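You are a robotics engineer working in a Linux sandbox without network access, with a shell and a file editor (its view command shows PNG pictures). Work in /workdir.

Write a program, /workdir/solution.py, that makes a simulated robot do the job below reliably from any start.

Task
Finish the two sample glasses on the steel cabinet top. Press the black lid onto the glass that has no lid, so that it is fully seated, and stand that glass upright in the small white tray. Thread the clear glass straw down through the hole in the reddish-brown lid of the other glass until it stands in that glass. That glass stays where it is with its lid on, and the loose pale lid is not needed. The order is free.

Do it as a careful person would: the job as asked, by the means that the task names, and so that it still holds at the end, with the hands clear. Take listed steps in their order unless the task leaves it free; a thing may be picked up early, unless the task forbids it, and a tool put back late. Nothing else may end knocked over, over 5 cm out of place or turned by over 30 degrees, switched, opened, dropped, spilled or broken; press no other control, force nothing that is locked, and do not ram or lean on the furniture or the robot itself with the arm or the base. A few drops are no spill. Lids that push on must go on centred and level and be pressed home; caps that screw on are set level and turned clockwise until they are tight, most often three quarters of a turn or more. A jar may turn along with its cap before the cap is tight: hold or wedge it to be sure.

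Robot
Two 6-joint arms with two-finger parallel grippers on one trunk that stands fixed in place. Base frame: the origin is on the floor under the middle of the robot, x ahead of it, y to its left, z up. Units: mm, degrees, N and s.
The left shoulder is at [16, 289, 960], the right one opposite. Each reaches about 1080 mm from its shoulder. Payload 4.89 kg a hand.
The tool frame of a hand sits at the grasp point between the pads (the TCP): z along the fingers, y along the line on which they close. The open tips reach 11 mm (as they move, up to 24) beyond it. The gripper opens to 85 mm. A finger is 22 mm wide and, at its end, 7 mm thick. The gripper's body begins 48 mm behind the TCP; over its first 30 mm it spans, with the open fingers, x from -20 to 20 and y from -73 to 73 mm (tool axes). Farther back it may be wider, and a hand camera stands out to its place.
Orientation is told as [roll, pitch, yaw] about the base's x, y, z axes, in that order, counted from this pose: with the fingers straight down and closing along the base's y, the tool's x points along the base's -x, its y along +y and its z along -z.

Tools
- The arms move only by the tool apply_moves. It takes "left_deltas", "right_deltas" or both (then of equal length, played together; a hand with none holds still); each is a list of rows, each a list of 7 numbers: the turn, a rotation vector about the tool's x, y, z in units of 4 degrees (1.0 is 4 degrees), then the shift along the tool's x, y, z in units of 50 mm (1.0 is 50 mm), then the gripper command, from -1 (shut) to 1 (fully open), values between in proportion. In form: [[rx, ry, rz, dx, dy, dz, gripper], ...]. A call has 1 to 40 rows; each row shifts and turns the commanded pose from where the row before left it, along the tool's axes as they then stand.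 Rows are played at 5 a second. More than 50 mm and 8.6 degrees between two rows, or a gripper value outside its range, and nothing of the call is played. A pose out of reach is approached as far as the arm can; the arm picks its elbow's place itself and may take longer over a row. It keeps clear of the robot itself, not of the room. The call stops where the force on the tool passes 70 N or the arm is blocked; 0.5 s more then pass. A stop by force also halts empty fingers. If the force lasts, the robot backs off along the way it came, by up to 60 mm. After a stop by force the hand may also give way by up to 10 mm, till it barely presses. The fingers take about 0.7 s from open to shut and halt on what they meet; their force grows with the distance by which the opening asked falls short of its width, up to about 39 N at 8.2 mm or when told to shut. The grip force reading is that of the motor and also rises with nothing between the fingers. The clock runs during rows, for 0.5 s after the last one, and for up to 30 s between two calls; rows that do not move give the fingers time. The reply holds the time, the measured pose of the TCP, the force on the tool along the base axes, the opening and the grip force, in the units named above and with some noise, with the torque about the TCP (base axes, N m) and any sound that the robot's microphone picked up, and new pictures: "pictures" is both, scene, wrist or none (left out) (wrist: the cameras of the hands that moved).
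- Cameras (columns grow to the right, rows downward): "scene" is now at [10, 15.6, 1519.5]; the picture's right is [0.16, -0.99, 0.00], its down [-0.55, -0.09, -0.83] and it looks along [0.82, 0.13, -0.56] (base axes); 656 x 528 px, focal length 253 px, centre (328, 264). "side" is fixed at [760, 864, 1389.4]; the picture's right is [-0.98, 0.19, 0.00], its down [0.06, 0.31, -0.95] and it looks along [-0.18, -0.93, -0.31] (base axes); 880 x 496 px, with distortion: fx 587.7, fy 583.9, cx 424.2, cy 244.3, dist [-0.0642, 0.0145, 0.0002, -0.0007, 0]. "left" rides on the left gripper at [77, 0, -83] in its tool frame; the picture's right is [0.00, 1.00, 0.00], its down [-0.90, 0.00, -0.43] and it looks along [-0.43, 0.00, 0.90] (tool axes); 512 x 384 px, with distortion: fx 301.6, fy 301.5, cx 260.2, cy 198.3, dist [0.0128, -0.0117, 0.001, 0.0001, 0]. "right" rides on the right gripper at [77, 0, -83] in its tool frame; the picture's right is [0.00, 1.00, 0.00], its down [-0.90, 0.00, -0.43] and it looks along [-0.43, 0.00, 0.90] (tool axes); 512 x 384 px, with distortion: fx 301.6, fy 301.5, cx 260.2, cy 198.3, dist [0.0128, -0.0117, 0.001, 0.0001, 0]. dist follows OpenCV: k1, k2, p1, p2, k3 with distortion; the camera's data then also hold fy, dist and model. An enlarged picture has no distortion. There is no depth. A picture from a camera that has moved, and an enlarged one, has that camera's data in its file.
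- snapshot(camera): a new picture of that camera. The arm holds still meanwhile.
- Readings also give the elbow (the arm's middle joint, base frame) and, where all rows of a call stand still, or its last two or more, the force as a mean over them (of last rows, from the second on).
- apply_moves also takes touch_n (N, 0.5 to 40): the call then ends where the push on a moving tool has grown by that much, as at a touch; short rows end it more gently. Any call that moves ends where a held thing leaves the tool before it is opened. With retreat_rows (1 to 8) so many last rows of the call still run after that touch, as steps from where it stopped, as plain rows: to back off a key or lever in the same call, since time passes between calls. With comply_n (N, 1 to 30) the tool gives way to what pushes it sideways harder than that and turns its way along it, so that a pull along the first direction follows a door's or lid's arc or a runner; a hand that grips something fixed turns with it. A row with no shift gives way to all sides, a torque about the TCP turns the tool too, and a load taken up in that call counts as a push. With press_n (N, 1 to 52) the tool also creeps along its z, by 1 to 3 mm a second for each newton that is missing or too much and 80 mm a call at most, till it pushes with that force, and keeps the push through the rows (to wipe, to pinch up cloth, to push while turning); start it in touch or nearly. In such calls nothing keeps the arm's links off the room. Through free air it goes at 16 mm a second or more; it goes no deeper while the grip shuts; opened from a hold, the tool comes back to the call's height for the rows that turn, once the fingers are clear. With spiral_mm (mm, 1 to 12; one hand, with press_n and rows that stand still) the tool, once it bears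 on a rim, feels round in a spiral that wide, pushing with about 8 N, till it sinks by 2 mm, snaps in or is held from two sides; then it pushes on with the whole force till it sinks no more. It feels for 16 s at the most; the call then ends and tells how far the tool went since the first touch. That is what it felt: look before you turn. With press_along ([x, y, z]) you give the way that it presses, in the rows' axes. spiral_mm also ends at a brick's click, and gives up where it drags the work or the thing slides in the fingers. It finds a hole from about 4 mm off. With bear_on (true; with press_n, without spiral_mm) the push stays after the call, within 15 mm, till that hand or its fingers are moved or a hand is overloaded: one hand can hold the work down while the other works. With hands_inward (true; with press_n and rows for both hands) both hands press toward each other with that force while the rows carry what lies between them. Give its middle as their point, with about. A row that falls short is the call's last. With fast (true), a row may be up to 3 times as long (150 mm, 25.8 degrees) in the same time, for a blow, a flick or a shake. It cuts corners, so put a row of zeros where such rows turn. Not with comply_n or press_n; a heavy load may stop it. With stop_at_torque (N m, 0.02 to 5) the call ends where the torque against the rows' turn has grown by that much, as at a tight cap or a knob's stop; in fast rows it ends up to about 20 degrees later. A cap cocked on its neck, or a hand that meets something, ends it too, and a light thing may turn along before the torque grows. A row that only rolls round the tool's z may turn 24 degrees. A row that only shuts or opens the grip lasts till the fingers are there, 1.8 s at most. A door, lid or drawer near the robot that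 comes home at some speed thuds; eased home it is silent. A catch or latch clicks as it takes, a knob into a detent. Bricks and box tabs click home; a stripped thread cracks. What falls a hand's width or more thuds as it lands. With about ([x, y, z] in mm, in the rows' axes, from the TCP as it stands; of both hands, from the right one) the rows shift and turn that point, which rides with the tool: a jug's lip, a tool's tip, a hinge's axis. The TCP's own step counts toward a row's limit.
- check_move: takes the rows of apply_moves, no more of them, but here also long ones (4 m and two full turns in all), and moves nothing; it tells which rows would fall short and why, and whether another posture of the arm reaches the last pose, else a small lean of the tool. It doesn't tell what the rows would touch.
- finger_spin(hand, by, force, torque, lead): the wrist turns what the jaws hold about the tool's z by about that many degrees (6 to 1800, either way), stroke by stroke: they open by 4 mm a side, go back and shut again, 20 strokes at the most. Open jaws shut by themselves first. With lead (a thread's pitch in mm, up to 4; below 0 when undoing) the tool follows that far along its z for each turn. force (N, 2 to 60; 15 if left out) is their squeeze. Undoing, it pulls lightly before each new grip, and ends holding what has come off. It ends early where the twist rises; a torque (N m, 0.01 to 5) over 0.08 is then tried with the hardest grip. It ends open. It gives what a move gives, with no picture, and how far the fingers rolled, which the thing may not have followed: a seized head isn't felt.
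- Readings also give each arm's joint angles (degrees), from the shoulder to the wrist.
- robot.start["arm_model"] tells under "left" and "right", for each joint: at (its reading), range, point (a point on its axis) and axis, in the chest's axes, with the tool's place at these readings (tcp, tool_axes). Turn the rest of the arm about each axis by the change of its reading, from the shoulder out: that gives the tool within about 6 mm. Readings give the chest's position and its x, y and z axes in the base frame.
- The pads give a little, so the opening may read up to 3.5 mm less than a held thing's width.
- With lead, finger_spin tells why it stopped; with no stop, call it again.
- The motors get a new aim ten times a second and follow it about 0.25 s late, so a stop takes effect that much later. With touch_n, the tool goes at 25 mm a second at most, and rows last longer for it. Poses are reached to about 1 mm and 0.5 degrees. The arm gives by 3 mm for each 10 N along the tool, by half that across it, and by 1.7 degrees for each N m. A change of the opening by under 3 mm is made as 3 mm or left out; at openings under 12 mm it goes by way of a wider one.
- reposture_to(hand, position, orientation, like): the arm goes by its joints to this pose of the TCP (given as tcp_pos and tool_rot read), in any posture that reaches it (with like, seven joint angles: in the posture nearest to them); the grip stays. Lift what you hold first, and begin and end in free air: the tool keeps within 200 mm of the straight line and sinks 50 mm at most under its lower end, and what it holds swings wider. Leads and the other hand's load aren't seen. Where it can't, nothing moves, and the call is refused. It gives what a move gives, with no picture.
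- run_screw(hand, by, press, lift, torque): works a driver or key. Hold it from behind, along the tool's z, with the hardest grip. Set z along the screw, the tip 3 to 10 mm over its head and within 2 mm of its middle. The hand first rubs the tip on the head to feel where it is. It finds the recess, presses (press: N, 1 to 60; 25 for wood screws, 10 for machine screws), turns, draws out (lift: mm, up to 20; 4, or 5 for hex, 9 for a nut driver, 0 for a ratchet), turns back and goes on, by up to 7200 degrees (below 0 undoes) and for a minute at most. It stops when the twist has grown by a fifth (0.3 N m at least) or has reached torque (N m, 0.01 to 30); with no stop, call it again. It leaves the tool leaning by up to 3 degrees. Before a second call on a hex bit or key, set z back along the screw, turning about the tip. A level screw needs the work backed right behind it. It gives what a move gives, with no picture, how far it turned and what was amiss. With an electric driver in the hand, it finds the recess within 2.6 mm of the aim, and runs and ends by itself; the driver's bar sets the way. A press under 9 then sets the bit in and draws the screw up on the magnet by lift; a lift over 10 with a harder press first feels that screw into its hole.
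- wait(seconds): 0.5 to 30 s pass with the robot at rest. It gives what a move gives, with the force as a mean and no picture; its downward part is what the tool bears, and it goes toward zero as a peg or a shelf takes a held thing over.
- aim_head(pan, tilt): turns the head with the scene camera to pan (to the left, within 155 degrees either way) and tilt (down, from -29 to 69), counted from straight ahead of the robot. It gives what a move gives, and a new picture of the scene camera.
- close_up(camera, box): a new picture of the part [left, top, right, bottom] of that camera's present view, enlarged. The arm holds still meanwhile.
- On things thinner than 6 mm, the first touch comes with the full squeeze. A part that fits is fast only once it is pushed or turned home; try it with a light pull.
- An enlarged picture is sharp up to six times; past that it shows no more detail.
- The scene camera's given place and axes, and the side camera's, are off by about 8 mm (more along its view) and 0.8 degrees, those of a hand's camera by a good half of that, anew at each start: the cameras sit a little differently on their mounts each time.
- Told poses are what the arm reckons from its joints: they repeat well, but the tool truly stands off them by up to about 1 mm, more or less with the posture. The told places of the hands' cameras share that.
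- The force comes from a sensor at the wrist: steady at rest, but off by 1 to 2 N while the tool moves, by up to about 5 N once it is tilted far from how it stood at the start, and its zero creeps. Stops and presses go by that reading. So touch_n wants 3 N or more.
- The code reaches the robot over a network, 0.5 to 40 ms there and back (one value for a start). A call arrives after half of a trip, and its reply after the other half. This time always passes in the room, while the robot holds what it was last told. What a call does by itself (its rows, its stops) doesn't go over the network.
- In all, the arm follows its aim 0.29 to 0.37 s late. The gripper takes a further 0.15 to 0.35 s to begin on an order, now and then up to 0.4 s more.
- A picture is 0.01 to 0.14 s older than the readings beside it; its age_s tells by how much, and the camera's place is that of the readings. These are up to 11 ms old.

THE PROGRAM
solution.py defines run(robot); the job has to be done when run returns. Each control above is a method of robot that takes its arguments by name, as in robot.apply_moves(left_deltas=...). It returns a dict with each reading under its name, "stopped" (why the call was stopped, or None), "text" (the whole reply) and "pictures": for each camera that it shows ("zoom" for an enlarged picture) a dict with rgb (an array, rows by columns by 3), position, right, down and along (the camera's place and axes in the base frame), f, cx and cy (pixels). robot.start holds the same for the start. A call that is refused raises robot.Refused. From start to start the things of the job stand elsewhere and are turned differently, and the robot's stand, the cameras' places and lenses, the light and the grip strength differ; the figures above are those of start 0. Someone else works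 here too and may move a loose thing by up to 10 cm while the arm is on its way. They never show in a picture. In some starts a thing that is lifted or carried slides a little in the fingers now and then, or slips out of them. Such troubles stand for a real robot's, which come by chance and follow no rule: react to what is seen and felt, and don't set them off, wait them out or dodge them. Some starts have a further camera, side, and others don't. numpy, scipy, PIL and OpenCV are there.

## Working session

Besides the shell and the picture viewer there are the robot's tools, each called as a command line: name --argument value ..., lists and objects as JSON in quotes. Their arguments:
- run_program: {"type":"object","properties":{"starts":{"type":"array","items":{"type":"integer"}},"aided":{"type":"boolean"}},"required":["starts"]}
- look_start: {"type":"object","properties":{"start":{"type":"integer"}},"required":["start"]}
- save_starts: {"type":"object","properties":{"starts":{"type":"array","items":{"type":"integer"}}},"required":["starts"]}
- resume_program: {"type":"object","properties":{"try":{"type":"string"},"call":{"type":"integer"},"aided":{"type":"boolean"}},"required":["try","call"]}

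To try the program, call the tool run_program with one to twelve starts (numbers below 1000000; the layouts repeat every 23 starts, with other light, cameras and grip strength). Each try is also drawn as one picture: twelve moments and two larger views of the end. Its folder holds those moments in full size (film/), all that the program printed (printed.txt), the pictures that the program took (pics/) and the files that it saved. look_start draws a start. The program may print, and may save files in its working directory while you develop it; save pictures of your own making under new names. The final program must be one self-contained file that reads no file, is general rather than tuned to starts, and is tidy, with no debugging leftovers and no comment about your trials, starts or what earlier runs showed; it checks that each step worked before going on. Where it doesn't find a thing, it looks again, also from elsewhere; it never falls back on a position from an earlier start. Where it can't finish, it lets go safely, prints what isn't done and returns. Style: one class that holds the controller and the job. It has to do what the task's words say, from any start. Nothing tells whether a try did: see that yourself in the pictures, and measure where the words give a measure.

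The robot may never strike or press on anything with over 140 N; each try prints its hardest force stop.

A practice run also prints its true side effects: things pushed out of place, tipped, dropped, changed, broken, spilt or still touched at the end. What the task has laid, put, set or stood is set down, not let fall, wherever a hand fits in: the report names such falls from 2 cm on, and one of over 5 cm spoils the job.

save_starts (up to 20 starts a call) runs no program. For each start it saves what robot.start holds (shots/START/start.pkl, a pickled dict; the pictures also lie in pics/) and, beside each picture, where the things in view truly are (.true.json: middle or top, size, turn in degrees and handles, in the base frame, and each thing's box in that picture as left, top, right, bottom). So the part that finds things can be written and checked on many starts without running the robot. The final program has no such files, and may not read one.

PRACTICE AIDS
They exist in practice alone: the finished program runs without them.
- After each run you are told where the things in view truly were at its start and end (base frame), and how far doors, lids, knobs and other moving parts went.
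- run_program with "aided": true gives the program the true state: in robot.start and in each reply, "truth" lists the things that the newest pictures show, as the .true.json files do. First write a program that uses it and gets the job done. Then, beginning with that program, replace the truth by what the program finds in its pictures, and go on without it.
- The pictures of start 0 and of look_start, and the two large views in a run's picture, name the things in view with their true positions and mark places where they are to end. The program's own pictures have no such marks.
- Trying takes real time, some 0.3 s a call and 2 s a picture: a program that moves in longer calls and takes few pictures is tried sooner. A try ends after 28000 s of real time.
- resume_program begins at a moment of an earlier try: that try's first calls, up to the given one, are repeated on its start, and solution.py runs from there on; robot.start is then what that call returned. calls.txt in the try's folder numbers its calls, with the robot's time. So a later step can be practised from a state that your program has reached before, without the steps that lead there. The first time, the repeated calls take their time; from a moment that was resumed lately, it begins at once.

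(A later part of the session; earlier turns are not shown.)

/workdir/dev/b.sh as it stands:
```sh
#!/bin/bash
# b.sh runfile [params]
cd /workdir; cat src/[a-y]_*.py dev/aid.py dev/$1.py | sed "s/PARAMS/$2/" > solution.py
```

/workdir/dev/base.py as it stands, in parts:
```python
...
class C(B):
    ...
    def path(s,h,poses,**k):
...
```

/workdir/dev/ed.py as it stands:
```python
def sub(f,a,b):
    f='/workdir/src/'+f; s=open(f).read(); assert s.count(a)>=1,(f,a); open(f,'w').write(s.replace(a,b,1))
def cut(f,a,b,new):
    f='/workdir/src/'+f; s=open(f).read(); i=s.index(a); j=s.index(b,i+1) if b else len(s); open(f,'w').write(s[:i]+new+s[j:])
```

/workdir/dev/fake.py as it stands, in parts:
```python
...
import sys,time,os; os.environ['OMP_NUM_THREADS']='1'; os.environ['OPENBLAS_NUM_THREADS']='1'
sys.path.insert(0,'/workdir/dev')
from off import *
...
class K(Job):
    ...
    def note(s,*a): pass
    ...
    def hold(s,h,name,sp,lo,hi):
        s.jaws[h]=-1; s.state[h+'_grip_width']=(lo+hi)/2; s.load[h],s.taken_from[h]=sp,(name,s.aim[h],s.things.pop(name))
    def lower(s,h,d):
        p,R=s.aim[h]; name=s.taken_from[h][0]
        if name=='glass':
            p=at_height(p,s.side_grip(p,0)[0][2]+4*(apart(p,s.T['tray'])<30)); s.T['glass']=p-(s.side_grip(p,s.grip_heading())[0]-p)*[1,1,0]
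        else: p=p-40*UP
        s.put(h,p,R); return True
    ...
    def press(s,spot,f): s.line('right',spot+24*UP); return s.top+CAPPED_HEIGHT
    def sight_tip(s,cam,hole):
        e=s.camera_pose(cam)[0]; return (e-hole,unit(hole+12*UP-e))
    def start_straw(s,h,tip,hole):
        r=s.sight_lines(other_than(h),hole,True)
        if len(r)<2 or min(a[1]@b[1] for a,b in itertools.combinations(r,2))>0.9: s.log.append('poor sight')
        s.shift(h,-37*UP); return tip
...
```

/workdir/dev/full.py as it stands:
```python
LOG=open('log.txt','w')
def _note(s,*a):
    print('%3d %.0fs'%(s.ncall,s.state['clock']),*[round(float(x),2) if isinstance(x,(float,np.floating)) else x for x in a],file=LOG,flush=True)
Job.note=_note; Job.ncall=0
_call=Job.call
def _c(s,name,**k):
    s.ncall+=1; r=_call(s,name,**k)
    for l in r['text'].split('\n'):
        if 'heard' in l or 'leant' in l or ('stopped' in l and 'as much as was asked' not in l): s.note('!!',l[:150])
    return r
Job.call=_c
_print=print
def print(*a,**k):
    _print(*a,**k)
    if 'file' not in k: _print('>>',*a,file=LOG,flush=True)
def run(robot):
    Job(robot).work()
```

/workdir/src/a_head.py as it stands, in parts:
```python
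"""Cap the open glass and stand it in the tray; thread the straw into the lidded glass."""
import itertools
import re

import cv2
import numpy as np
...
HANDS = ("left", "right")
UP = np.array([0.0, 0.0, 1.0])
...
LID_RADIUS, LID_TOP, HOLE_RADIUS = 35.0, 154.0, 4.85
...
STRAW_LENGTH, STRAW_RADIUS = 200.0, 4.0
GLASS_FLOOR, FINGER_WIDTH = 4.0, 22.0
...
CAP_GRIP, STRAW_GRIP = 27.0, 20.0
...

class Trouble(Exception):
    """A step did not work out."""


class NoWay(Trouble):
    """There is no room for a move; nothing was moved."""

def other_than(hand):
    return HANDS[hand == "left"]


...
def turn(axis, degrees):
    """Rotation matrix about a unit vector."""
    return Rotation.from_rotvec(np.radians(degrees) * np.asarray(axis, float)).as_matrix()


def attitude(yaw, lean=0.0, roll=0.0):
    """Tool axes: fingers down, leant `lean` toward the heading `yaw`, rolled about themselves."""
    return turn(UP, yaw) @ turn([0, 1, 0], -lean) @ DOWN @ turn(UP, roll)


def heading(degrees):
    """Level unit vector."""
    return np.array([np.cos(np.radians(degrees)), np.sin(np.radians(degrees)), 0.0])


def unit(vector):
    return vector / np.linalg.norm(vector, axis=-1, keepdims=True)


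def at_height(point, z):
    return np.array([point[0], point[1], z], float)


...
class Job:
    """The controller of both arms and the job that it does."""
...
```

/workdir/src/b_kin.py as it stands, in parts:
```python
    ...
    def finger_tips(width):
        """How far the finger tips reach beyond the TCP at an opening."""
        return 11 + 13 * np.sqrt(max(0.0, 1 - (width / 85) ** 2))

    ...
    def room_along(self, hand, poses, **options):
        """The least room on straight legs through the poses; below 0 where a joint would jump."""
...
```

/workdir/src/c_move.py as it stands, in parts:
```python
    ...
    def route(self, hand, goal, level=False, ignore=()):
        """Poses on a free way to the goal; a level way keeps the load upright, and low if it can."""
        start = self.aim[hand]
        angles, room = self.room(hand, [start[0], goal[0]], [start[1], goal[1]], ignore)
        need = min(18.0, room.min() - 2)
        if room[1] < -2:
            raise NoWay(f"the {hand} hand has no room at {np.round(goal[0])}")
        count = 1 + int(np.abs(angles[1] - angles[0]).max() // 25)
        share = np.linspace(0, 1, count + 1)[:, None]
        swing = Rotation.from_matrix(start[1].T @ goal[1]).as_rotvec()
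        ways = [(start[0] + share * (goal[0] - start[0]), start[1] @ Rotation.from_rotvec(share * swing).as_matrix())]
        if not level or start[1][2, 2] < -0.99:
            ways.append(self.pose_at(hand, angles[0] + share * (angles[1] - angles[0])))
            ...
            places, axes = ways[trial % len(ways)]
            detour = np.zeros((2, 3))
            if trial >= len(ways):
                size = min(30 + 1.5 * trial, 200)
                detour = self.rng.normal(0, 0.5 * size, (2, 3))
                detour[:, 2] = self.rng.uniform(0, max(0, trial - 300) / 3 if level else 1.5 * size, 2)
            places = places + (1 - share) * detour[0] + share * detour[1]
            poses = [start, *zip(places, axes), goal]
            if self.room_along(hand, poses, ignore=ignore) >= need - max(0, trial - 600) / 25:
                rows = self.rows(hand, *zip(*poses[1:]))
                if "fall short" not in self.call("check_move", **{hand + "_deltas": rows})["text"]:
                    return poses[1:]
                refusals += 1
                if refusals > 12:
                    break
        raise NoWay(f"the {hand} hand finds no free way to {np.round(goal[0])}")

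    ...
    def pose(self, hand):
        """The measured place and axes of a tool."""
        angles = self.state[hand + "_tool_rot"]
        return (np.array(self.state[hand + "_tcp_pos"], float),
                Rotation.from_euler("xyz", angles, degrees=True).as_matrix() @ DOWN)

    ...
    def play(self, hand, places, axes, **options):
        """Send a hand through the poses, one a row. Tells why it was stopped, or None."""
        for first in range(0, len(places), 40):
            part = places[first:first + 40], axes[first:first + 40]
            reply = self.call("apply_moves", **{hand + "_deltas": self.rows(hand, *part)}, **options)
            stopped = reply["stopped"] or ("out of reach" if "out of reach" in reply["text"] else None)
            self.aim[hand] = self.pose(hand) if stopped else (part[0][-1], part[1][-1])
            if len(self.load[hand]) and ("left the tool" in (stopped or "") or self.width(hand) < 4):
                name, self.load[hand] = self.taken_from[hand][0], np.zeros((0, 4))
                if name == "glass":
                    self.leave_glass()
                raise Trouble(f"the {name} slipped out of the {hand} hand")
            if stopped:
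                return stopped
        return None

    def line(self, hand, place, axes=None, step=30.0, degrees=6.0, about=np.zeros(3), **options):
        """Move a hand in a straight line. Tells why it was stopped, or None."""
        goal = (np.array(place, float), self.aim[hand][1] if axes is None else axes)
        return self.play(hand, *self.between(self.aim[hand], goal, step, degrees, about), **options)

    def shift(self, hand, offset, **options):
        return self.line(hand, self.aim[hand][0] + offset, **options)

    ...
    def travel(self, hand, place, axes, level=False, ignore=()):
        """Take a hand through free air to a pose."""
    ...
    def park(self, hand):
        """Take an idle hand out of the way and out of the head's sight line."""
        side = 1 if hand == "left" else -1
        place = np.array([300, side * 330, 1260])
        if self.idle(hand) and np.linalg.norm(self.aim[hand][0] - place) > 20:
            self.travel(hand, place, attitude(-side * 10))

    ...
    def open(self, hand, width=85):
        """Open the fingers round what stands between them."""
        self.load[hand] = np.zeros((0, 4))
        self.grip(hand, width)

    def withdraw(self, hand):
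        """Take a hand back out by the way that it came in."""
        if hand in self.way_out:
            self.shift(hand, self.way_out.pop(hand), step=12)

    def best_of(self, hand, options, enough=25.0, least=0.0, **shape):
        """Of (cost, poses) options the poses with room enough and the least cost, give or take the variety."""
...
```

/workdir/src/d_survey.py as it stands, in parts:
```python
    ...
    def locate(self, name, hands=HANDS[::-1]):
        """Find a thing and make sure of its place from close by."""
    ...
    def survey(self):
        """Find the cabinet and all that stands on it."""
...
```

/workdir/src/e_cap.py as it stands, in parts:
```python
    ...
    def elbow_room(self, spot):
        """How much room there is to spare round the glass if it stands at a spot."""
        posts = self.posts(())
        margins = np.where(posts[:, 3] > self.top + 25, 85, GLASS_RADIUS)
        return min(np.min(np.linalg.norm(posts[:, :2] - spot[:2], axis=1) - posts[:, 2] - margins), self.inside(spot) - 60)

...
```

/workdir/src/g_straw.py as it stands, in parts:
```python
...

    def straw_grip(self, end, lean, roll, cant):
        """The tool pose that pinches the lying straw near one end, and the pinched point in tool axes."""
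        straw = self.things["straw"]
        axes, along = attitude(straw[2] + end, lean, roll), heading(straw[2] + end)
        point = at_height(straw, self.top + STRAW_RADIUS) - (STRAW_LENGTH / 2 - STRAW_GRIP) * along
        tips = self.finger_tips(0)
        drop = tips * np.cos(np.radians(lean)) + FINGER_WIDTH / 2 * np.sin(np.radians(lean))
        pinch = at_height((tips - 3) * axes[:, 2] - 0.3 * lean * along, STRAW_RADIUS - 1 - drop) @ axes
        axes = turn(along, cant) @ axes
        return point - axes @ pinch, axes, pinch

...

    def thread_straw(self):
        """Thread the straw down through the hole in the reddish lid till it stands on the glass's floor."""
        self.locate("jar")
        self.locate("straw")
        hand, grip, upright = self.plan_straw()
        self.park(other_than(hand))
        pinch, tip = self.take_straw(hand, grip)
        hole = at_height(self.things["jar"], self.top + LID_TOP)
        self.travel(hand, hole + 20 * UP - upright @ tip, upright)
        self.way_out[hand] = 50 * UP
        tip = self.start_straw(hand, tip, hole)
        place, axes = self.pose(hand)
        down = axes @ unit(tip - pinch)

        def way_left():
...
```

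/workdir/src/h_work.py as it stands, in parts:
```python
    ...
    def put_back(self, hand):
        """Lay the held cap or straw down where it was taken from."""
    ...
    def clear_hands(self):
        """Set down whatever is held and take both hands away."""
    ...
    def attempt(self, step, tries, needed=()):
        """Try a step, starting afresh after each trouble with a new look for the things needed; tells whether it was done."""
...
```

```bash
cd /workdir; cat > /tmp/e.py <<'EOF'
import sys; sys.path.insert(0,'/workdir/dev')
from ed import *
sub('a_head.py','import itertools\nimport re\n','import itertools\nimport re\nfrom collections import namedtuple\n')
sub('a_head.py','''

class Trouble(''','''
# A pinch on the lying straw: which end (0 or 180), the tool's lean along it, its roll, its cant across it, how far in.
Pinch = namedtuple("Pinch", "end lean roll cant inset", defaults=[STRAW_GRIP])


class Trouble(''')
cut('g_straw.py','    def straw_grip','    def sight_tip','''    def straw_grip(self, grip):
        """The tool pose of a pinch on the lying straw, and the pinched point in tool axes."""
        straw = self.things["straw"]
        axes, along = attitude(straw[2] + grip.end, grip.lean, grip.roll), heading(straw[2] + grip.end)
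        point = at_height(straw, self.top + STRAW_RADIUS) - (STRAW_LENGTH / 2 - grip.inset) * along
        tips = self.finger_tips(0)
        drop = tips * np.cos(np.radians(grip.lean)) + FINGER_WIDTH / 2 * np.sin(np.radians(grip.lean))
        pinch = at_height((tips - 3) * axes[:, 2] - 0.3 * grip.lean * along, STRAW_RADIUS - 1 - drop) @ axes
        axes = turn(along, grip.cant) @ axes
        return point - axes @ pinch, axes, pinch

    def pinch_room(self, hand, grip):
        place, axes, _ = self.straw_grip(grip)
        return self.room_along(hand, [(place + 60 * UP, axes), (place, axes)], ignore=("straw", "table", "arm"), width=30)

    def plan_straw(self):
        """Hand, pinch and upright attitude with the most room for picking up and threading the straw; or None."""
        hole, plans = at_height(self.things["jar"], self.top + LID_TOP), []
        sunk = STRAW_LENGTH - STRAW_GRIP - LID_TOP + GLASS_FLOOR
        for hand, lean, roll in itertools.product(HANDS, (5, 15, 30), (0, 180)):
            grips = [Pinch(end, lean, roll, cant) for end in (0, 180) for cant in (0, 4, -4, 8, -8)]
            rooms = {grip: self.pinch_room(hand, grip) for grip in grips}
            pinch = self.straw_grip(grips[0])[2]
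            for yaw in range(-180, 180, 15) if max(rooms.values()) > 0 else ():
                upright = attitude(yaw, 90 - lean, 180 - roll)
                poses = [(hole + z * UP - upright @ pinch, upright) for z in (STRAW_LENGTH + 10, sunk)]
                poses.append((poses[1][0] - 50 * upright[:, 2], upright))
                high = self.room_along(hand, poses, ignore=("straw", "arm"), width=30)
                cost = lean / 6 + 2 * (hand == "left") + abs(yaw - (-50 if hand == "left" else 50)) / 15
                for grip, low in rooms.items():
                    merit = min(low, 22) + min(high, 12) + 3 * min(low, high, 8) - 2 * abs(grip.cant) - cost
                    if low > 0 and high > 0:
                        plans.append((merit + self.variety * self.rng.normal(), hand, grip, upright))
        return max(plans, key=lambda plan: plan[0])[1:] if plans else None

    def take_straw(self, hand, grip):
        """Pinch the straw and lift it; tells the pinched point and the far tip in tool axes."""
        place, axes, pinch = self.straw_grip(grip)
        dip = FINGER_WIDTH * np.sin(np.radians(abs(grip.cant)))
        self.park(other_than(hand))
        self.grip(hand, 30)
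        self.travel(hand, place + 60 * UP, axes)
        self.way_out[hand] = 50 * UP
        self.line(hand, place + 12 * UP, step=12)
        for _ in range(2):
            if self.line(hand, place - 5 * UP, step=1, touch_n=4):
                self.shift(hand, (1.5 - dip / 2) * UP)
            self.note("pinch", tuple(grip), self.pose(hand)[0] - place)
            if self.pose(hand)[0][2] < place[2] + dip / 2 + 4.5:
                break
        else:
            raise Trouble("the fingers came down on the straw")
        along = heading(self.things["straw"][2] + grip.end) @ axes
        spheres = np.array([[*(pinch + (s - grip.inset) * along), 5] for s in np.linspace(5, STRAW_LENGTH - 5, 11)])
        self.hold(hand, "straw", spheres, 5, 10)
        self.withdraw(hand)
        return pinch, pinch + (STRAW_LENGTH - grip.inset) * along

    def free_straw(self):
        """Lay the straw, pinched wherever a hand has room, out in the open."""
        grips = itertools.starmap(Pinch, itertools.product((0, 180), (5, 30), (0, 180), (0, 8, -8), range(20, 181, 20)))
        merit, hand, grip = max((min(self.pinch_room(hand, grip), 12 - abs(grip.cant) - abs(grip.inset - 100) / 20), hand, grip)
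                                for grip, hand in itertools.product(grips, HANDS))
        if merit < 0:
            raise NoWay("no hand has room to pinch the straw")
        self.take_straw(hand, grip)
        name, (place, axes), straw = self.taken_from[hand]
        options = []
        for offset in np.mgrid[-300:301:30, -300:301:30, :1].reshape(3, -1).T:
            gap = min(self.elbow_room(straw + offset + s * heading(straw[2])) for s in (-90, -45, 0, 45, 90))
            if gap > -25:
                cost = np.linalg.norm(offset) / 50 - min(gap, 50) / 2
                options.append((cost, [(place + offset + z * UP, axes) for z in (0, 40)]))
        goal = self.best_of(hand, options, ignore=("table",), load=np.zeros((0, 4)))[0]
        self.taken_from[hand] = name, goal, straw + goal[0] - place
        self.put_back(hand)

''')
sub('g_straw.py','''        hand, grip, upright = self.plan_straw()
        self.park(other_than(hand))
''','''        plan = self.plan_straw()
        if plan is None:
            self.free_straw()
            raise Trouble("there was no room to thread the straw from where it lay")
        hand, grip, upright = plan
''')
EOF
python /tmp/e.py; sed -i 's/^        else: p=p-40\*UP/        else: p=p-40*UP; s.T[name]=s.taken_from[h][2]/' dev/fake.py; python dev/fake.py '[148,117,18,2,6]' 
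```

```text
148 5s rows 1208 thread_straw: there was no room to thread the straw from where it lay | Done.
117 12s rows 1948 thread_straw: there was no room to thread the straw from where it lay | Not done: the straw is not threaded.
18 6s rows 1024 Done.
2 5s rows 1006 Done.
6 10s rows 1155 Done.
```

```bash
cd /workdir; cat > /tmp/e.py <<'EOF'
import sys; sys.path.insert(0,'/workdir/dev')
from ed import *
sub('a_head.py','''def other_than''','''class Slip(Trouble):
    """A held thing has left the fingers."""


def other_than''')
sub('c_move.py','raise Trouble(f"the {name} slipped','raise Slip(f"the {name} slipped')
cut('g_straw.py','    def thread_straw',None,'''    def sink_straw(self, hand, tip, down):
        """Let the started straw down along itself till it is felt to stand on the glass's floor."""
        def way_left():
            place, axes = self.pose(hand)
            return (place + axes @ tip)[2] - self.top - GLASS_FLOOR

        start = self.pose(hand)[0]
        self.park(other_than(hand))
        touched = (self.shift(hand, (way_left() - 10) * down, step=4, touch_n=5)
                   or self.shift(hand, 22 * down, step=1, touch_n=4))
        self.note("short", way_left())
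        if not touched or way_left() > 15:
            self.way_out[hand] = start - self.pose(hand)[0] - 45 * down
            raise Trouble("the straw does not reach the glass's floor")
        self.shift(hand, UP)

    def thread_straw(self):
        """Thread the straw down through the hole in the reddish lid till it stands in that glass."""
        self.locate("jar")
        self.locate("straw")
        plan = self.plan_straw()
        if plan is None:
            self.free_straw()
            raise Trouble("there was no room to take the straw by an end")
        hand, grip, upright = plan
        pinch, tip = self.take_straw(hand, grip)
        hole = at_height(self.things["jar"], self.top + LID_TOP)
        self.travel(hand, hole + 20 * UP - upright @ tip, upright)
        self.way_out[hand] = 50 * UP
        tip = self.start_straw(hand, tip, hole)
        try:
            self.sink_straw(hand, tip, self.pose(hand)[1] @ unit(tip - pinch))
        except Slip:
            print("The straw slipped from the fingers and slid on into its glass.")
        self.way_out[hand] = -50 * upright[:, 2] + 10 * UP
        self.open(hand, 30)
        self.withdraw(hand)
        self.things["standing straw"] = hole
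''')
sub('g_straw.py','''            for yaw in range(-180, 180, 15) if max(rooms.values()) > 0 else ():''','''            for yaw in range(-180, 180, 15):''')
sub('g_straw.py','''                for grip, low in rooms.items():
                    merit = min(low, 22) + min(high, 12) + 3 * min(low, high, 8) - 2 * abs(grip.cant) - cost
                    if low > 0 and high > 0:
                        plans.append((merit + self.variety * self.rng.normal(), hand, grip, upright))
        return max(plans, key=lambda plan: plan[0])[1:] if plans else None
''','''                for grip, low in rooms.items() if high > 0 else ():
                    merit = min(low, 22) + min(high, 12) + 3 * min(low, high, 8) - 2 * abs(grip.cant) - cost
                    plans.append((low > 0, merit + self.variety * self.rng.normal(), hand, grip, upright))
        if not plans:
            raise NoWay("no hand has room to thread the straw")
        workable, _, *plan = max(plans, key=lambda plan: plan[:2])
        return plan if workable else None
''')
EOF
python /tmp/e.py
sed -i 's/^    def start_straw(s,h,tip,hole):/    def sink_straw(s,h,tip,down): s.park(other_than(h)); s.shift(h,133*down)\n&/' dev/fake.py
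python dev/fake.py '[148,117,2]'
cat dev/full.py > dev/t_free.py; cat >> dev/t_free.py <<'EOF'
def run(robot):
    s=Job(robot); s.survey()
    for _ in range(2):
        s.locate('straw'); s.note('before',s.things['straw']); s.attempt(s.free_straw,3,['straw']); s.note('thought',s.things['straw']); s.locate('straw')
    s.clear_hands()
EOF
dev/b.sh t_free
```

```text
148 6s rows 1164 thread_straw: there was no room to take the straw by an end | Done.
117 9s rows 1535 thread_straw: no hand has room to thread the straw | Not done: the straw is not threaded.
2 5s rows 961 Done.
```

run_program --starts '[2,20]' --aided true

```text
start 2: the program ran to its end; ended at 258 s after 152 calls; force stops 0; side effects: none; picture: runs/120_start2/film.png
truly, at the start (base frame, mm): drinking glass middle [619.0, 246.0, 985.0], turned -163.0 degrees; white weighing tray top [831.0, 127.0, 913.0], turned -123.0 degrees; glass straw middle [729.0, -266.0, 915.0], turned 62.0 degrees; dark-lidded drinking glass middle [697.0, -137.0, 985.0], turned 101.0 degrees; black plastic lid middle [530.0, -35.0, 927.0], turned -45.0 degrees; dark bamboo lid middle [697.0, -137.0, 1058.0], turned 101.0 degrees
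truly, at the end (base frame, mm): drinking glass middle [619.0, 246.0, 985.0], turned -163.0 degrees; white weighing tray top [831.0, 127.0, 913.0], turned -123.0 degrees; glass straw middle [698.0, 124.0, 915.0], turned 64.0 degrees; dark-lidded drinking glass middle [695.0, -133.0, 985.0], turned 103.0 degrees
truly, parts that move: top supply cabinet drawer slides from 0 (shut) to 475 (open) mm: 0 at the start, 0 to 0 on the way, 0 at the end; second supply cabinet drawer slides from 0 (shut) to 475 (open) mm: 0 at the start, 0 to 0 on the way, 0 at the end; third supply cabinet drawer slides from 0 (shut) to 475 (open) mm: 0 at the start, 0 to 0 on the way, 0 at the end
free_straw: the right hand finds no free way to [ 784. -188.  978.]

start 20: the program ran to its end; ended at 212 s after 116 calls; force stops 0; side effects: none; picture: runs/120_start20/film.png
truly, at the start (base frame, mm): drinking glass middle [718.0, -87.0, 985.0], turned -121.0 degrees; white weighing tray top [800.0, 150.0, 913.0], turned -4.0 degrees; glass straw middle [535.0, -220.0, 915.0], turned 148.0 degrees; dark-lidded drinking glass middle [785.0, -152.0, 985.0], turned -46.0 degrees; black plastic lid middle [424.0, 0.0, 927.0], turned -45.0 degrees
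truly, at the end (base frame, mm): drinking glass middle [718.0, -87.0, 985.0], turned -121.0 degrees; white weighing tray top [800.0, 150.0, 913.0], turned -4.0 degrees; glass straw middle [567.0, 140.0, 915.0], turned 148.0 degrees; dark-lidded drinking glass middle [785.0, -152.0, 985.0], turned -46.0 degrees
truly, parts that move: top supply cabinet drawer slides from 0 (shut) to 475 (open) mm: 0 at the start, 0 to 0 on the way, 0 at the end; second supply cabinet drawer slides from 0 (shut) to 475 (open) mm: 0 at the start, 0 to 0 on the way, 0 at the end; third supply cabinet drawer slides from 0 (shut) to 475 (open) mm: 0 at the start, 0 to 0 on the way, 0 at the end
```

```bash
cd /workdir; sed -n '9,60p' runs/120_start2/log.txt | cut -c1-150; sed -n 55,110p runs/120_start2/calls.txt | cut -c1-120 | grep -v close_up | head -60
```

```text
 47 60s spot tray scene [833.66 129.24  57.  ] 0.92
 47 60s spot glass scene [622.29 248.29 911.88] 0.71
 47 60s spot straw scene [643.37 132.22  45.5 ] 0.55
 52 70s spot glass left [619.22 245.56 911.88] 0.71
 60 84s spot straw right [772.77  91.21  42.  ] 0.07
 63 88s spot straw scene [ 718.93 -290.96   62.  ] 0.62
 69 96s spot straw right [ 731.51 -260.54   62.5 ] 1.13
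 75 101s spot straw right [ 731.32 -261.68   63.  ] 1.14
 75 101s before [ 731.32 -261.68   63.  ]
 81 113s pinch (180, 30, 180, 0, 120) [0.68 0.77 0.83]
>> free_straw: the right hand finds no free way to [ 784. -188.  978.]
 89 140s borne 6.5
 95 154s spot straw scene [ 791.72 -174.13   63.5 ] 0.34
101 167s pinch (180, 5, 180, 0, 80) [-0.15 -0.23  0.35]
110 190s borne 7.5
113 195s thought [701.32  98.32  63.  ]
120 203s spot straw right [698.69  97.11  64.  ] 1.01
126 213s spot straw right [698.92  96.94  64.  ] 1.0
126 213s before [698.92  96.94  64.  ]
132 225s pinch (180, 5, 180, 0, 100) [ 0.24 -0.14  0.55]
140 240s borne 6.0
143 245s thought [698.92 126.94  64.  ]
150 253s spot straw right [697.38 127.37  64.  ] 1.04
55 74.8 s check_move
56 79.3 s apply_moves
58 79.4 s check_move
59 83.9 s apply_moves
61 84.5 s check_move
62 88.2 s apply_moves
64 90.1 s check_move
65 93.1 s apply_moves
67 93.2 s check_move
68 96.1 s apply_moves
70 96.8 s check_move
71 98.9 s apply_moves
73 99.0 s check_move
74 101.1 s apply_moves
76 104.3 s apply_moves
77 104.3 s check_move
78 107.4 s apply_moves
79 108.9 s apply_moves
80 112.5 s apply_moves
81 113.4 s apply_moves
82 115.0 s apply_moves
83 116.7 s apply_moves
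84 123.4 s check_move
85 130.3 s apply_moves
86 131.6 s apply_moves
87 138.3 s apply_moves
88 139.2 s apply_moves
89 140.4 s apply_moves
90 141.3 s apply_moves
91 143.2 s apply_moves
92 144.9 s apply_moves
93 148.6 s check_move
94 153.7 s apply_moves
96 155.7 s apply_moves
97 155.7 s check_move
98 160.8 s apply_moves
99 162.3 s apply_moves
100 166.2 s apply_moves
101 167.0 s apply_moves
102 168.9 s apply_moves
103 170.6 s apply_moves
104 171.2 s check_move
105 179.5 s apply_moves
106 180.4 s apply_moves
107 181.7 s apply_moves
108 188.3 s apply_moves
109 189.2 s apply_moves
110 190.5 s apply_moves
```

View /workdir/runs/120_start2/film.png

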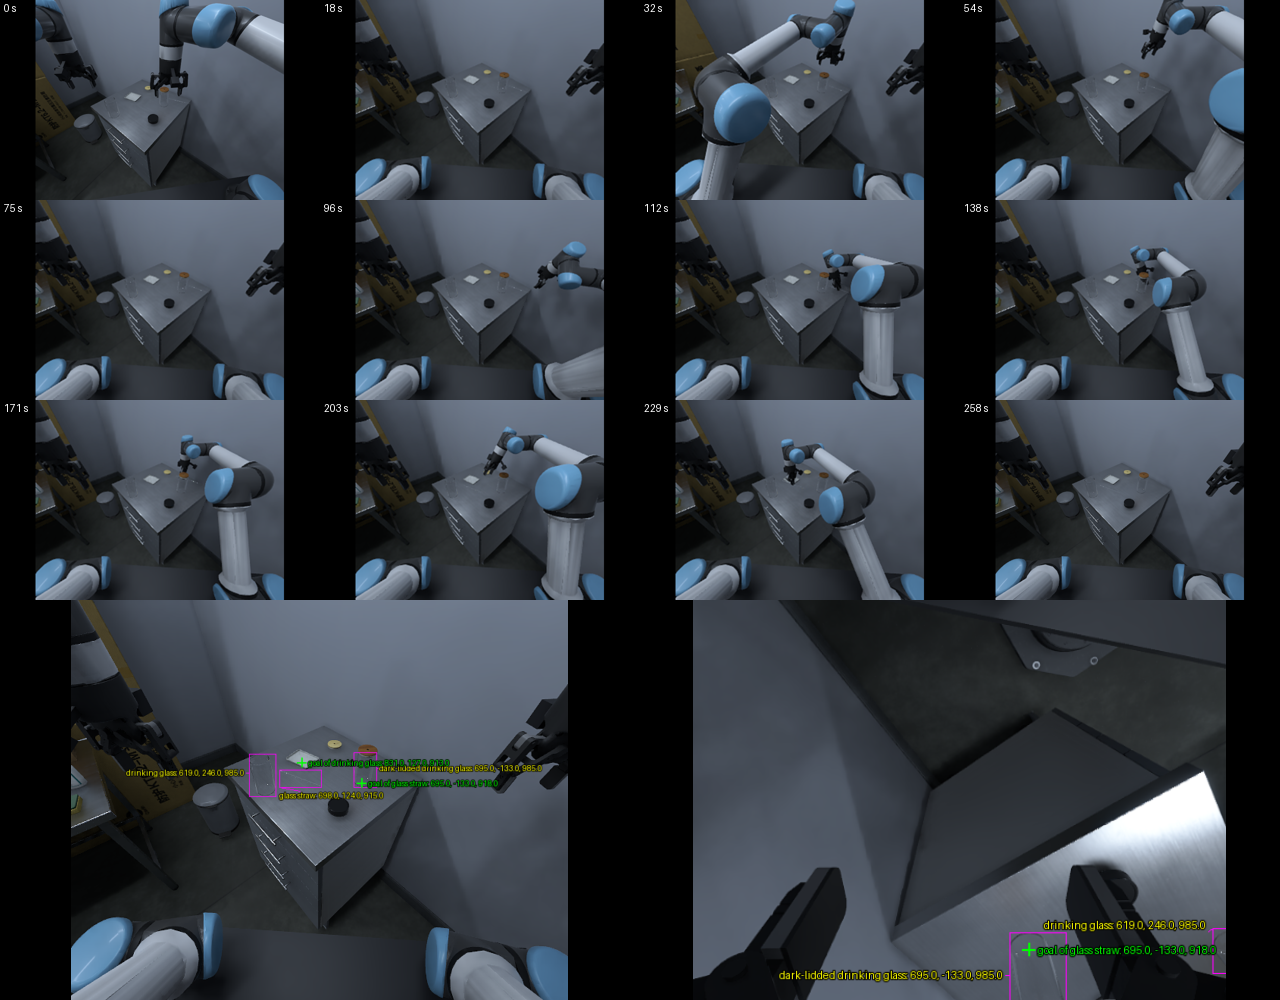

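```bash
cd /workdir; cat > /tmp/e.py <<'EOF'
import sys; sys.path.insert(0,'/workdir/dev')
from ed import *
sub('c_move.py','''>= need - max(0, trial - 600) / 25:''','''>= min(need, 18 - max(0, trial - 500) / 30):''')
sub('c_move.py','''        need = min(18.0, room.min() - 2)''','''        need = room.min() - 2''')
sub('g_straw.py','''        merit, hand, grip = max((min(self.pinch_room(hand, grip), 12 - abs(grip.cant) - abs(grip.inset - 100) / 20), hand, grip)
                                for grip, hand in itertools.product(grips, HANDS))
        if merit < 0:
''','''        _, room, hand, grip = max(
            (min(room, 15) - grip.lean / 10 - abs(grip.cant) / 4 - abs(grip.inset - 100) / 80, room, hand, grip)
            for grip in grips for hand in HANDS for room in [self.pinch_room(hand, grip)])
        if room < 0:
''')
EOF
python /tmp/e.py; (python dev/fake.py 'list(range(0,23,2))+[104,148,209]' > /tmp/f1.txt &); python dev/fake.py 'list(range(1,23,2))+[233]' > /tmp/f2.txt; sleep 45; cat /tmp/f1.txt /tmp/f2.txt | wc -l; cat /tmp/f1.txt /tmp/f2.txt | grep -v 'rows [0-9]* Done'; dev/b.sh full
```

```text
27
0 8s rows 1074 poor sight | Done.
10 6s rows 1104 poor sight | Done.
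20 6s rows 1105 poor sight | Done.
104 21s rows 1390 cap_glass: the left hand finds no free way to [ 503.  200. 1032.] | cap_glass: the left hand finds no free way to [ 503.  220. 1032.] | Done.
148 5s rows 1162 thread_straw: there was no room to take the straw by an end | Done.
209 15s rows 1722 cap_glass: the right hand finds no room to work | Done.
233 12s rows 1247 cap_glass: the left hand finds no free way to [ 582.  118. 1032.] | Done.
```

run_program --starts '[72,73,74,75,76,77,78,79,80,81,82,83]'

```text
start 72: the program ran to its end; ended at 602 s after 369 calls; force stops 0; side effects: none; picture: runs/121_start72/film.png
truly, at the start (base frame, mm): drinking glass middle [771.0, -34.0, 985.0], turned 148.0 degrees; white weighing tray top [843.0, 121.0, 913.0], turned -43.0 degrees; glass straw middle [530.0, -171.0, 915.0], turned 154.0 degrees; dark-lidded drinking glass middle [839.0, -140.0, 985.0], turned -15.0 degrees; black plastic lid middle [460.0, -35.0, 927.0], turned -45.0 degrees
truly, at the end (base frame, mm): drinking glass middle [845.0, 121.0, 989.0], turned -170.0 degrees; white weighing tray top [843.0, 121.0, 913.0], turned -43.0 degrees; glass straw middle [839.0, -141.0, 1015.0], turned -47.0 degrees; dark-lidded drinking glass middle [839.0, -141.0, 985.0], turned -15.0 degrees
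truly, parts that move: top supply cabinet drawer slides from 0 (shut) to 475 (open) mm: 0 at the start, 0 to 0 on the way, 0 at the end; second supply cabinet drawer slides from 0 (shut) to 475 (open) mm: 0 at the start, 0 to 0 on the way, 0 at the end
Done.

start 73: the program ran to its end; ended at 510 s after 281 calls; force stops 0; side effects: none; picture: runs/121_start73/film.png
truly, at the start (base frame, mm): drinking glass middle [511.0, 127.0, 985.0], turned -137.0 degrees; white weighing tray top [824.0, 235.0, 913.0], turned 56.0 degrees; glass straw middle [549.0, -92.0, 915.0], turned -113.0 degrees; dark-lidded drinking glass middle [858.0, -15.0, 985.0], turned 16.0 degrees; black plastic lid middle [460.0, -35.0, 927.0], turned -45.0 degrees
truly, at the end (base frame, mm): drinking glass middle [825.0, 234.0, 989.0], turned 175.0 degrees; white weighing tray top [824.0, 235.0, 913.0], turned 56.0 degrees; glass straw middle [859.0, -14.0, 1015.0], turned 151.0 degrees; dark-lidded drinking glass middle [859.0, -15.0, 985.0], turned 16.0 degrees
truly, parts that move: top supply cabinet drawer slides from 0 (shut) to 475 (open) mm: 0 at the start, 0 to 0 on the way, 0 at the end; second supply cabinet drawer slides from 0 (shut) to 475 (open) mm: 0 at the start, 0 to 0 on the way, 0 at the end
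Done.

start 74: the program ran to its end; ended at 648 s after 346 calls; force stops 0; side effects: none; picture: runs/121_start74/film.png
truly, at the start (base frame, mm): drinking glass middle [612.0, 239.0, 985.0], turned 145.0 degrees; white weighing tray top [773.0, 302.0, 913.0], turned -65.0 degrees; glass straw middle [677.0, -170.0, 915.0], turned 167.0 degrees; dark-lidded drinking glass middle [847.0, 145.0, 985.0], turned -132.0 degrees; black plastic lid middle [460.0, 36.0, 927.0], turned -45.0 degrees
truly, at the end (base frame, mm): drinking glass middle [773.0, 301.0, 989.0], turned 122.0 degrees; white weighing tray top [773.0, 302.0, 913.0], turned -65.0 degrees; glass straw middle [847.0, 144.0, 1015.0], turned 60.0 degrees; dark-lidded drinking glass middle [847.0, 145.0, 985.0], turned -132.0 degrees
truly, parts that move: top supply cabinet drawer slides from 0 (shut) to 475 (open) mm: 0 at the start, 0 to 0 on the way, 0 at the end; second supply cabinet drawer slides from 0 (shut) to 475 (open) mm: 0 at the start, 0 to 0 on the way, 0 at the end
thread_straw: the straw slipped out of the right hand
thread_straw: the straw slipped out of the right hand
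thread_straw: the straw slipped out of the right hand
Done.

start 75: the program ran to its end; ended at 543 s after 312 calls; force stops 0; side effects: none; picture: runs/121_start75/film.png
truly, at the start (base frame, mm): drinking glass middle [572.0, -67.0, 985.0], turned -12.0 degrees; white weighing tray top [905.0, 221.0, 913.0], turned -100.0 degrees; glass straw middle [653.0, -173.0, 915.0], turned -127.0 degrees; dark-lidded drinking glass middle [773.0, 104.0, 985.0], turned 108.0 degrees; black plastic lid middle [460.0, 36.0, 927.0], turned -45.0 degrees
truly, at the end (base frame, mm): drinking glass middle [906.0, 221.0, 989.0], turned -42.0 degrees; white weighing tray top [905.0, 221.0, 913.0], turned -100.0 degrees; glass straw middle [773.0, 104.0, 1015.0], turned 156.0 degrees; dark-lidded drinking glass middle [773.0, 104.0, 985.0], turned 108.0 degrees
truly, parts that move: top supply cabinet drawer slides from 0 (shut) to 475 (open) mm: 0 at the start, 0 to 0 on the way, 0 at the end; second supply cabinet drawer slides from 0 (shut) to 475 (open) mm: 0 at the start, 0 to 0 on the way, 0 at the end
Done.

start 76: the program ran to its end; ended at 530 s after 295 calls; force stops 0; side effects: none; picture: runs/121_start76/film.png
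truly, at the start (base frame, mm): drinking glass middle [526.0, 180.0, 985.0], turned -4.0 degrees; white weighing tray top [875.0, 46.0, 913.0], turned -80.0 degrees; glass straw middle [627.0, -196.0, 915.0], turned -131.0 degrees; dark-lidded drinking glass middle [661.0, -271.0, 985.0], turned 105.0 degrees; black plastic lid middle [460.0, -35.0, 927.0], turned -45.0 degrees; dark bamboo lid middle [661.0, -271.0, 1058.0], turned 105.0 degrees
truly, at the end (base frame, mm): drinking glass middle [876.0, 45.0, 989.0], turned -56.0 degrees; white weighing tray top [875.0, 46.0, 913.0], turned -80.0 degrees; glass straw middle [663.0, -271.0, 1015.0], turned 55.0 degrees; dark-lidded drinking glass middle [662.0, -271.0, 985.0], turned 105.0 degrees; dark bamboo lid middle [662.0, -271.0, 1058.0], turned 105.0 degrees
truly, parts that move: top supply cabinet drawer slides from 0 (shut) to 475 (open) mm: 0 at the start, 0 to 0 on the way, 0 at the end; second supply cabinet drawer slides from 0 (shut) to 475 (open) mm: 0 at the start, 0 to 0 on the way, 0 at the end
Done.

start 77: the program ran to its end; ended at 496 s after 286 calls; force stops 0; side effects: none; picture: runs/121_start77/film.png
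truly, at the start (base frame, mm): drinking glass middle [447.0, 127.0, 985.0], turned 84.0 degrees; white weighing tray top [595.0, 222.0, 913.0], turned 132.0 degrees; glass straw middle [682.0, -226.0, 915.0], turned -3.0 degrees; dark-lidded drinking glass middle [600.0, 50.0, 985.0], turned 148.0 degrees; dark bamboo lid middle [600.0, 50.0, 1058.0], turned 148.0 degrees; weighing tray middle [595.0, 222.0, 917.0], turned 132.0 degrees; black plastic lid middle [460.0, -35.0, 927.0], turned -45.0 degrees
truly, at the end (base frame, mm): drinking glass middle [596.0, 222.0, 989.0], turned 63.0 degrees; white weighing tray top [595.0, 222.0, 913.0], turned 132.0 degrees; glass straw middle [600.0, 52.0, 1015.0], turned 124.0 degrees; dark-lidded drinking glass middle [600.0, 51.0, 985.0], turned 148.0 degrees; black plastic lid middle [596.0, 222.0, 1071.0], turned 81.0 degrees
truly, parts that move: top supply cabinet drawer slides from 0 (shut) to 475 (open) mm: 0 at the start, 0 to 0 on the way, 0 at the end; second supply cabinet drawer slides from 0 (shut) to 475 (open) mm: 0 at the start, 0 to 0 on the way, 0 at the end
Done.

start 78: the program ran to its end; ended at 1524 s after 909 calls; force stops 0; side effects: none; picture: runs/121_start78/film.png
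truly, at the start (base frame, mm): drinking glass middle [586.0, 234.0, 985.0], turned 48.0 degrees; white weighing tray top [708.0, 304.0, 913.0], turned 20.0 degrees; glass straw middle [645.0, -246.0, 915.0], turned -40.0 degrees; dark-lidded drinking glass middle [734.0, -27.0, 985.0], turned -11.0 degrees; black plastic lid middle [460.0, -35.0, 927.0], turned -45.0 degrees; dark bamboo lid middle [734.0, -27.0, 1058.0], turned -11.0 degrees
truly, at the end (base frame, mm): drinking glass middle [709.0, 303.0, 989.0], turned -19.0 degrees; white weighing tray top [708.0, 304.0, 913.0], turned 20.0 degrees; glass straw middle [645.0, -246.0, 915.0], turned -40.0 degrees; dark-lidded drinking glass middle [734.0, -27.0, 985.0], turned -11.0 degrees; black plastic lid middle [709.0, 303.0, 1071.0], turned 142.0 degrees
truly, parts that move: top supply cabinet drawer slides from 0 (shut) to 475 (open) mm: 0 at the start, 0 to 0 on the way, 0 at the end; second supply cabinet drawer slides from 0 (shut) to 475 (open) mm: 0 at the start, 0 to 0 on the way, 0 at the end
thread_straw: the straw was not found
thread_straw: the straw was not found
thread_straw: the right hand missed the straw
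thread_straw: the straw was not found
thread_straw: the straw was not found
thread_straw: the straw was not found
thread_straw: the straw was not found
thread_straw: the straw was not found
Not done: the straw is not threaded.

start 79: the program ran to its end; ended at 525 s after 295 calls; force stops 0; side effects: none; picture: runs/121_start79/film.png
truly, at the start (base frame, mm): drinking glass middle [605.0, 116.0, 985.0], turned 3.0 degrees; white weighing tray top [824.0, 161.0, 913.0], turned -80.0 degrees; glass straw middle [562.0, -104.0, 915.0], turned -126.0 degrees; dark-lidded drinking glass middle [774.0, -152.0, 985.0], turned -39.0 degrees; black plastic lid middle [424.0, 0.0, 927.0], turned -45.0 degrees; dark bamboo lid middle [774.0, -152.0, 1058.0], turned -39.0 degrees
truly, at the end (base frame, mm): drinking glass middle [826.0, 161.0, 989.0], turned -16.0 degrees; white weighing tray top [824.0, 161.0, 913.0], turned -80.0 degrees; glass straw middle [776.0, -153.0, 1015.0], turned 100.0 degrees; dark-lidded drinking glass middle [775.0, -153.0, 985.0], turned -39.0 degrees
truly, parts that move: top supply cabinet drawer slides from 0 (shut) to 475 (open) mm: 0 at the start, 0 to 0 on the way, 0 at the end; second supply cabinet drawer slides from 0 (shut) to 475 (open) mm: 0 at the start, 0 to 0 on the way, 0 at the end
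Done.

start 80: the program ran to its end; ended at 505 s after 282 calls; force stops 0; side effects: none; picture: runs/121_start80/film.png
truly, at the start (base frame, mm): drinking glass middle [769.0, 38.0, 985.0], turned -31.0 degrees; white weighing tray top [674.0, 269.0, 913.0], turned 30.0 degrees; glass straw middle [697.0, -143.0, 915.0], turned -145.0 degrees; dark-lidded drinking glass middle [802.0, -162.0, 985.0], turned 119.0 degrees; black plastic lid middle [460.0, -35.0, 927.0], turned -45.0 degrees
truly, at the end (base frame, mm): drinking glass middle [675.0, 268.0, 989.0], turned -83.0 degrees; white weighing tray top [674.0, 269.0, 913.0], turned 30.0 degrees; glass straw middle [801.0, -162.0, 1015.0], turned 50.0 degrees; dark-lidded drinking glass middle [801.0, -163.0, 985.0], turned 119.0 degrees; black plastic lid middle [675.0, 268.0, 1070.0], turned 140.0 degrees
truly, parts that move: top supply cabinet drawer slides from 0 (shut) to 475 (open) mm: 0 at the start, 0 to 0 on the way, 0 at the end; second supply cabinet drawer slides from 0 (shut) to 475 (open) mm: 0 at the start, 0 to 0 on the way, 0 at the end
Done.

start 81: the program ran to its end; ended at 528 s after 307 calls; force stops 0; side effects: none; picture: runs/121_start81/film.png
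truly, at the start (base frame, mm): drinking glass middle [516.0, 202.0, 985.0], turned 132.0 degrees; white weighing tray top [690.0, 161.0, 913.0], turned 55.0 degrees; glass straw middle [591.0, -198.0, 915.0], turned 126.0 degrees; dark-lidded drinking glass middle [795.0, -36.0, 985.0], turned -139.0 degrees; black plastic lid middle [495.0, 0.0, 927.0], turned -45.0 degrees
truly, at the end (base frame, mm): drinking glass middle [693.0, 161.0, 989.0], turned 73.0 degrees; white weighing tray top [690.0, 161.0, 913.0], turned 55.0 degrees; glass straw middle [797.0, -35.0, 1015.0], turned -10.0 degrees; dark-lidded drinking glass middle [798.0, -35.0, 985.0], turned -139.0 degrees
truly, parts that move: top supply cabinet drawer slides from 0 (shut) to 475 (open) mm: 0 at the start, 0 to 0 on the way, 0 at the end; second supply cabinet drawer slides from 0 (shut) to 475 (open) mm: 0 at the start, 0 to 0 on the way, 0 at the end
Done.

start 82: the program ran to its end; ended at 520 s after 308 calls; force stops 0; side effects: none; picture: runs/121_start82/film.png
truly, at the start (base frame, mm): drinking glass middle [541.0, -101.0, 985.0], turned 117.0 degrees; white weighing tray top [615.0, 323.0, 913.0], turned -42.0 degrees; glass straw middle [769.0, -77.0, 915.0], turned -109.0 degrees; dark-lidded drinking glass middle [756.0, 168.0, 985.0], turned -17.0 degrees; black plastic lid middle [460.0, -35.0, 927.0], turned -45.0 degrees; dark bamboo lid middle [756.0, 168.0, 1058.0], turned -17.0 degrees; weighing tray middle [615.0, 323.0, 917.0], turned -42.0 degrees
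truly, at the end (base frame, mm): drinking glass middle [616.0, 321.0, 989.0], turned 169.0 degrees; white weighing tray top [615.0, 323.0, 913.0], turned -42.0 degrees; glass straw middle [755.0, 167.0, 1015.0], turned -137.0 degrees; dark-lidded drinking glass middle [756.0, 168.0, 985.0], turned -17.0 degrees; black plastic lid middle [616.0, 321.0, 1070.0], turned 175.0 degrees
truly, parts that move: top supply cabinet drawer slides from 0 (shut) to 475 (open) mm: 0 at the start, 0 to 0 on the way, 0 at the end; second supply cabinet drawer slides from 0 (shut) to 475 (open) mm: 0 at the start, 0 to 0 on the way, 0 at the end
Done.

start 83: the program ran to its end; ended at 492 s after 294 calls; force stops 0; side effects: none; picture: runs/121_start83/film.png
truly, at the start (base frame, mm): drinking glass middle [626.0, 81.0, 985.0], turned -45.0 degrees; white weighing tray top [696.0, 207.0, 913.0], turned -5.0 degrees; glass straw middle [534.0, 56.0, 915.0], turned 149.0 degrees; dark-lidded drinking glass middle [824.0, 104.0, 985.0], turned -29.0 degrees; black plastic lid middle [424.0, 0.0, 927.0], turned -45.0 degrees
truly, at the end (base frame, mm): drinking glass middle [696.0, 204.0, 989.0], turned -67.0 degrees; white weighing tray top [696.0, 207.0, 913.0], turned -5.0 degrees; glass straw middle [824.0, 103.0, 1015.0], turned 62.0 degrees; dark-lidded drinking glass middle [823.0, 103.0, 985.0], turned -29.0 degrees
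truly, parts that move: top supply cabinet drawer slides from 0 (shut) to 475 (open) mm: 0 at the start, 0 to 0 on the way, 0 at the end; second supply cabinet drawer slides from 0 (shut) to 475 (open) mm: 0 at the start, 0 to 0 on the way, 0 at the end
Done.
```

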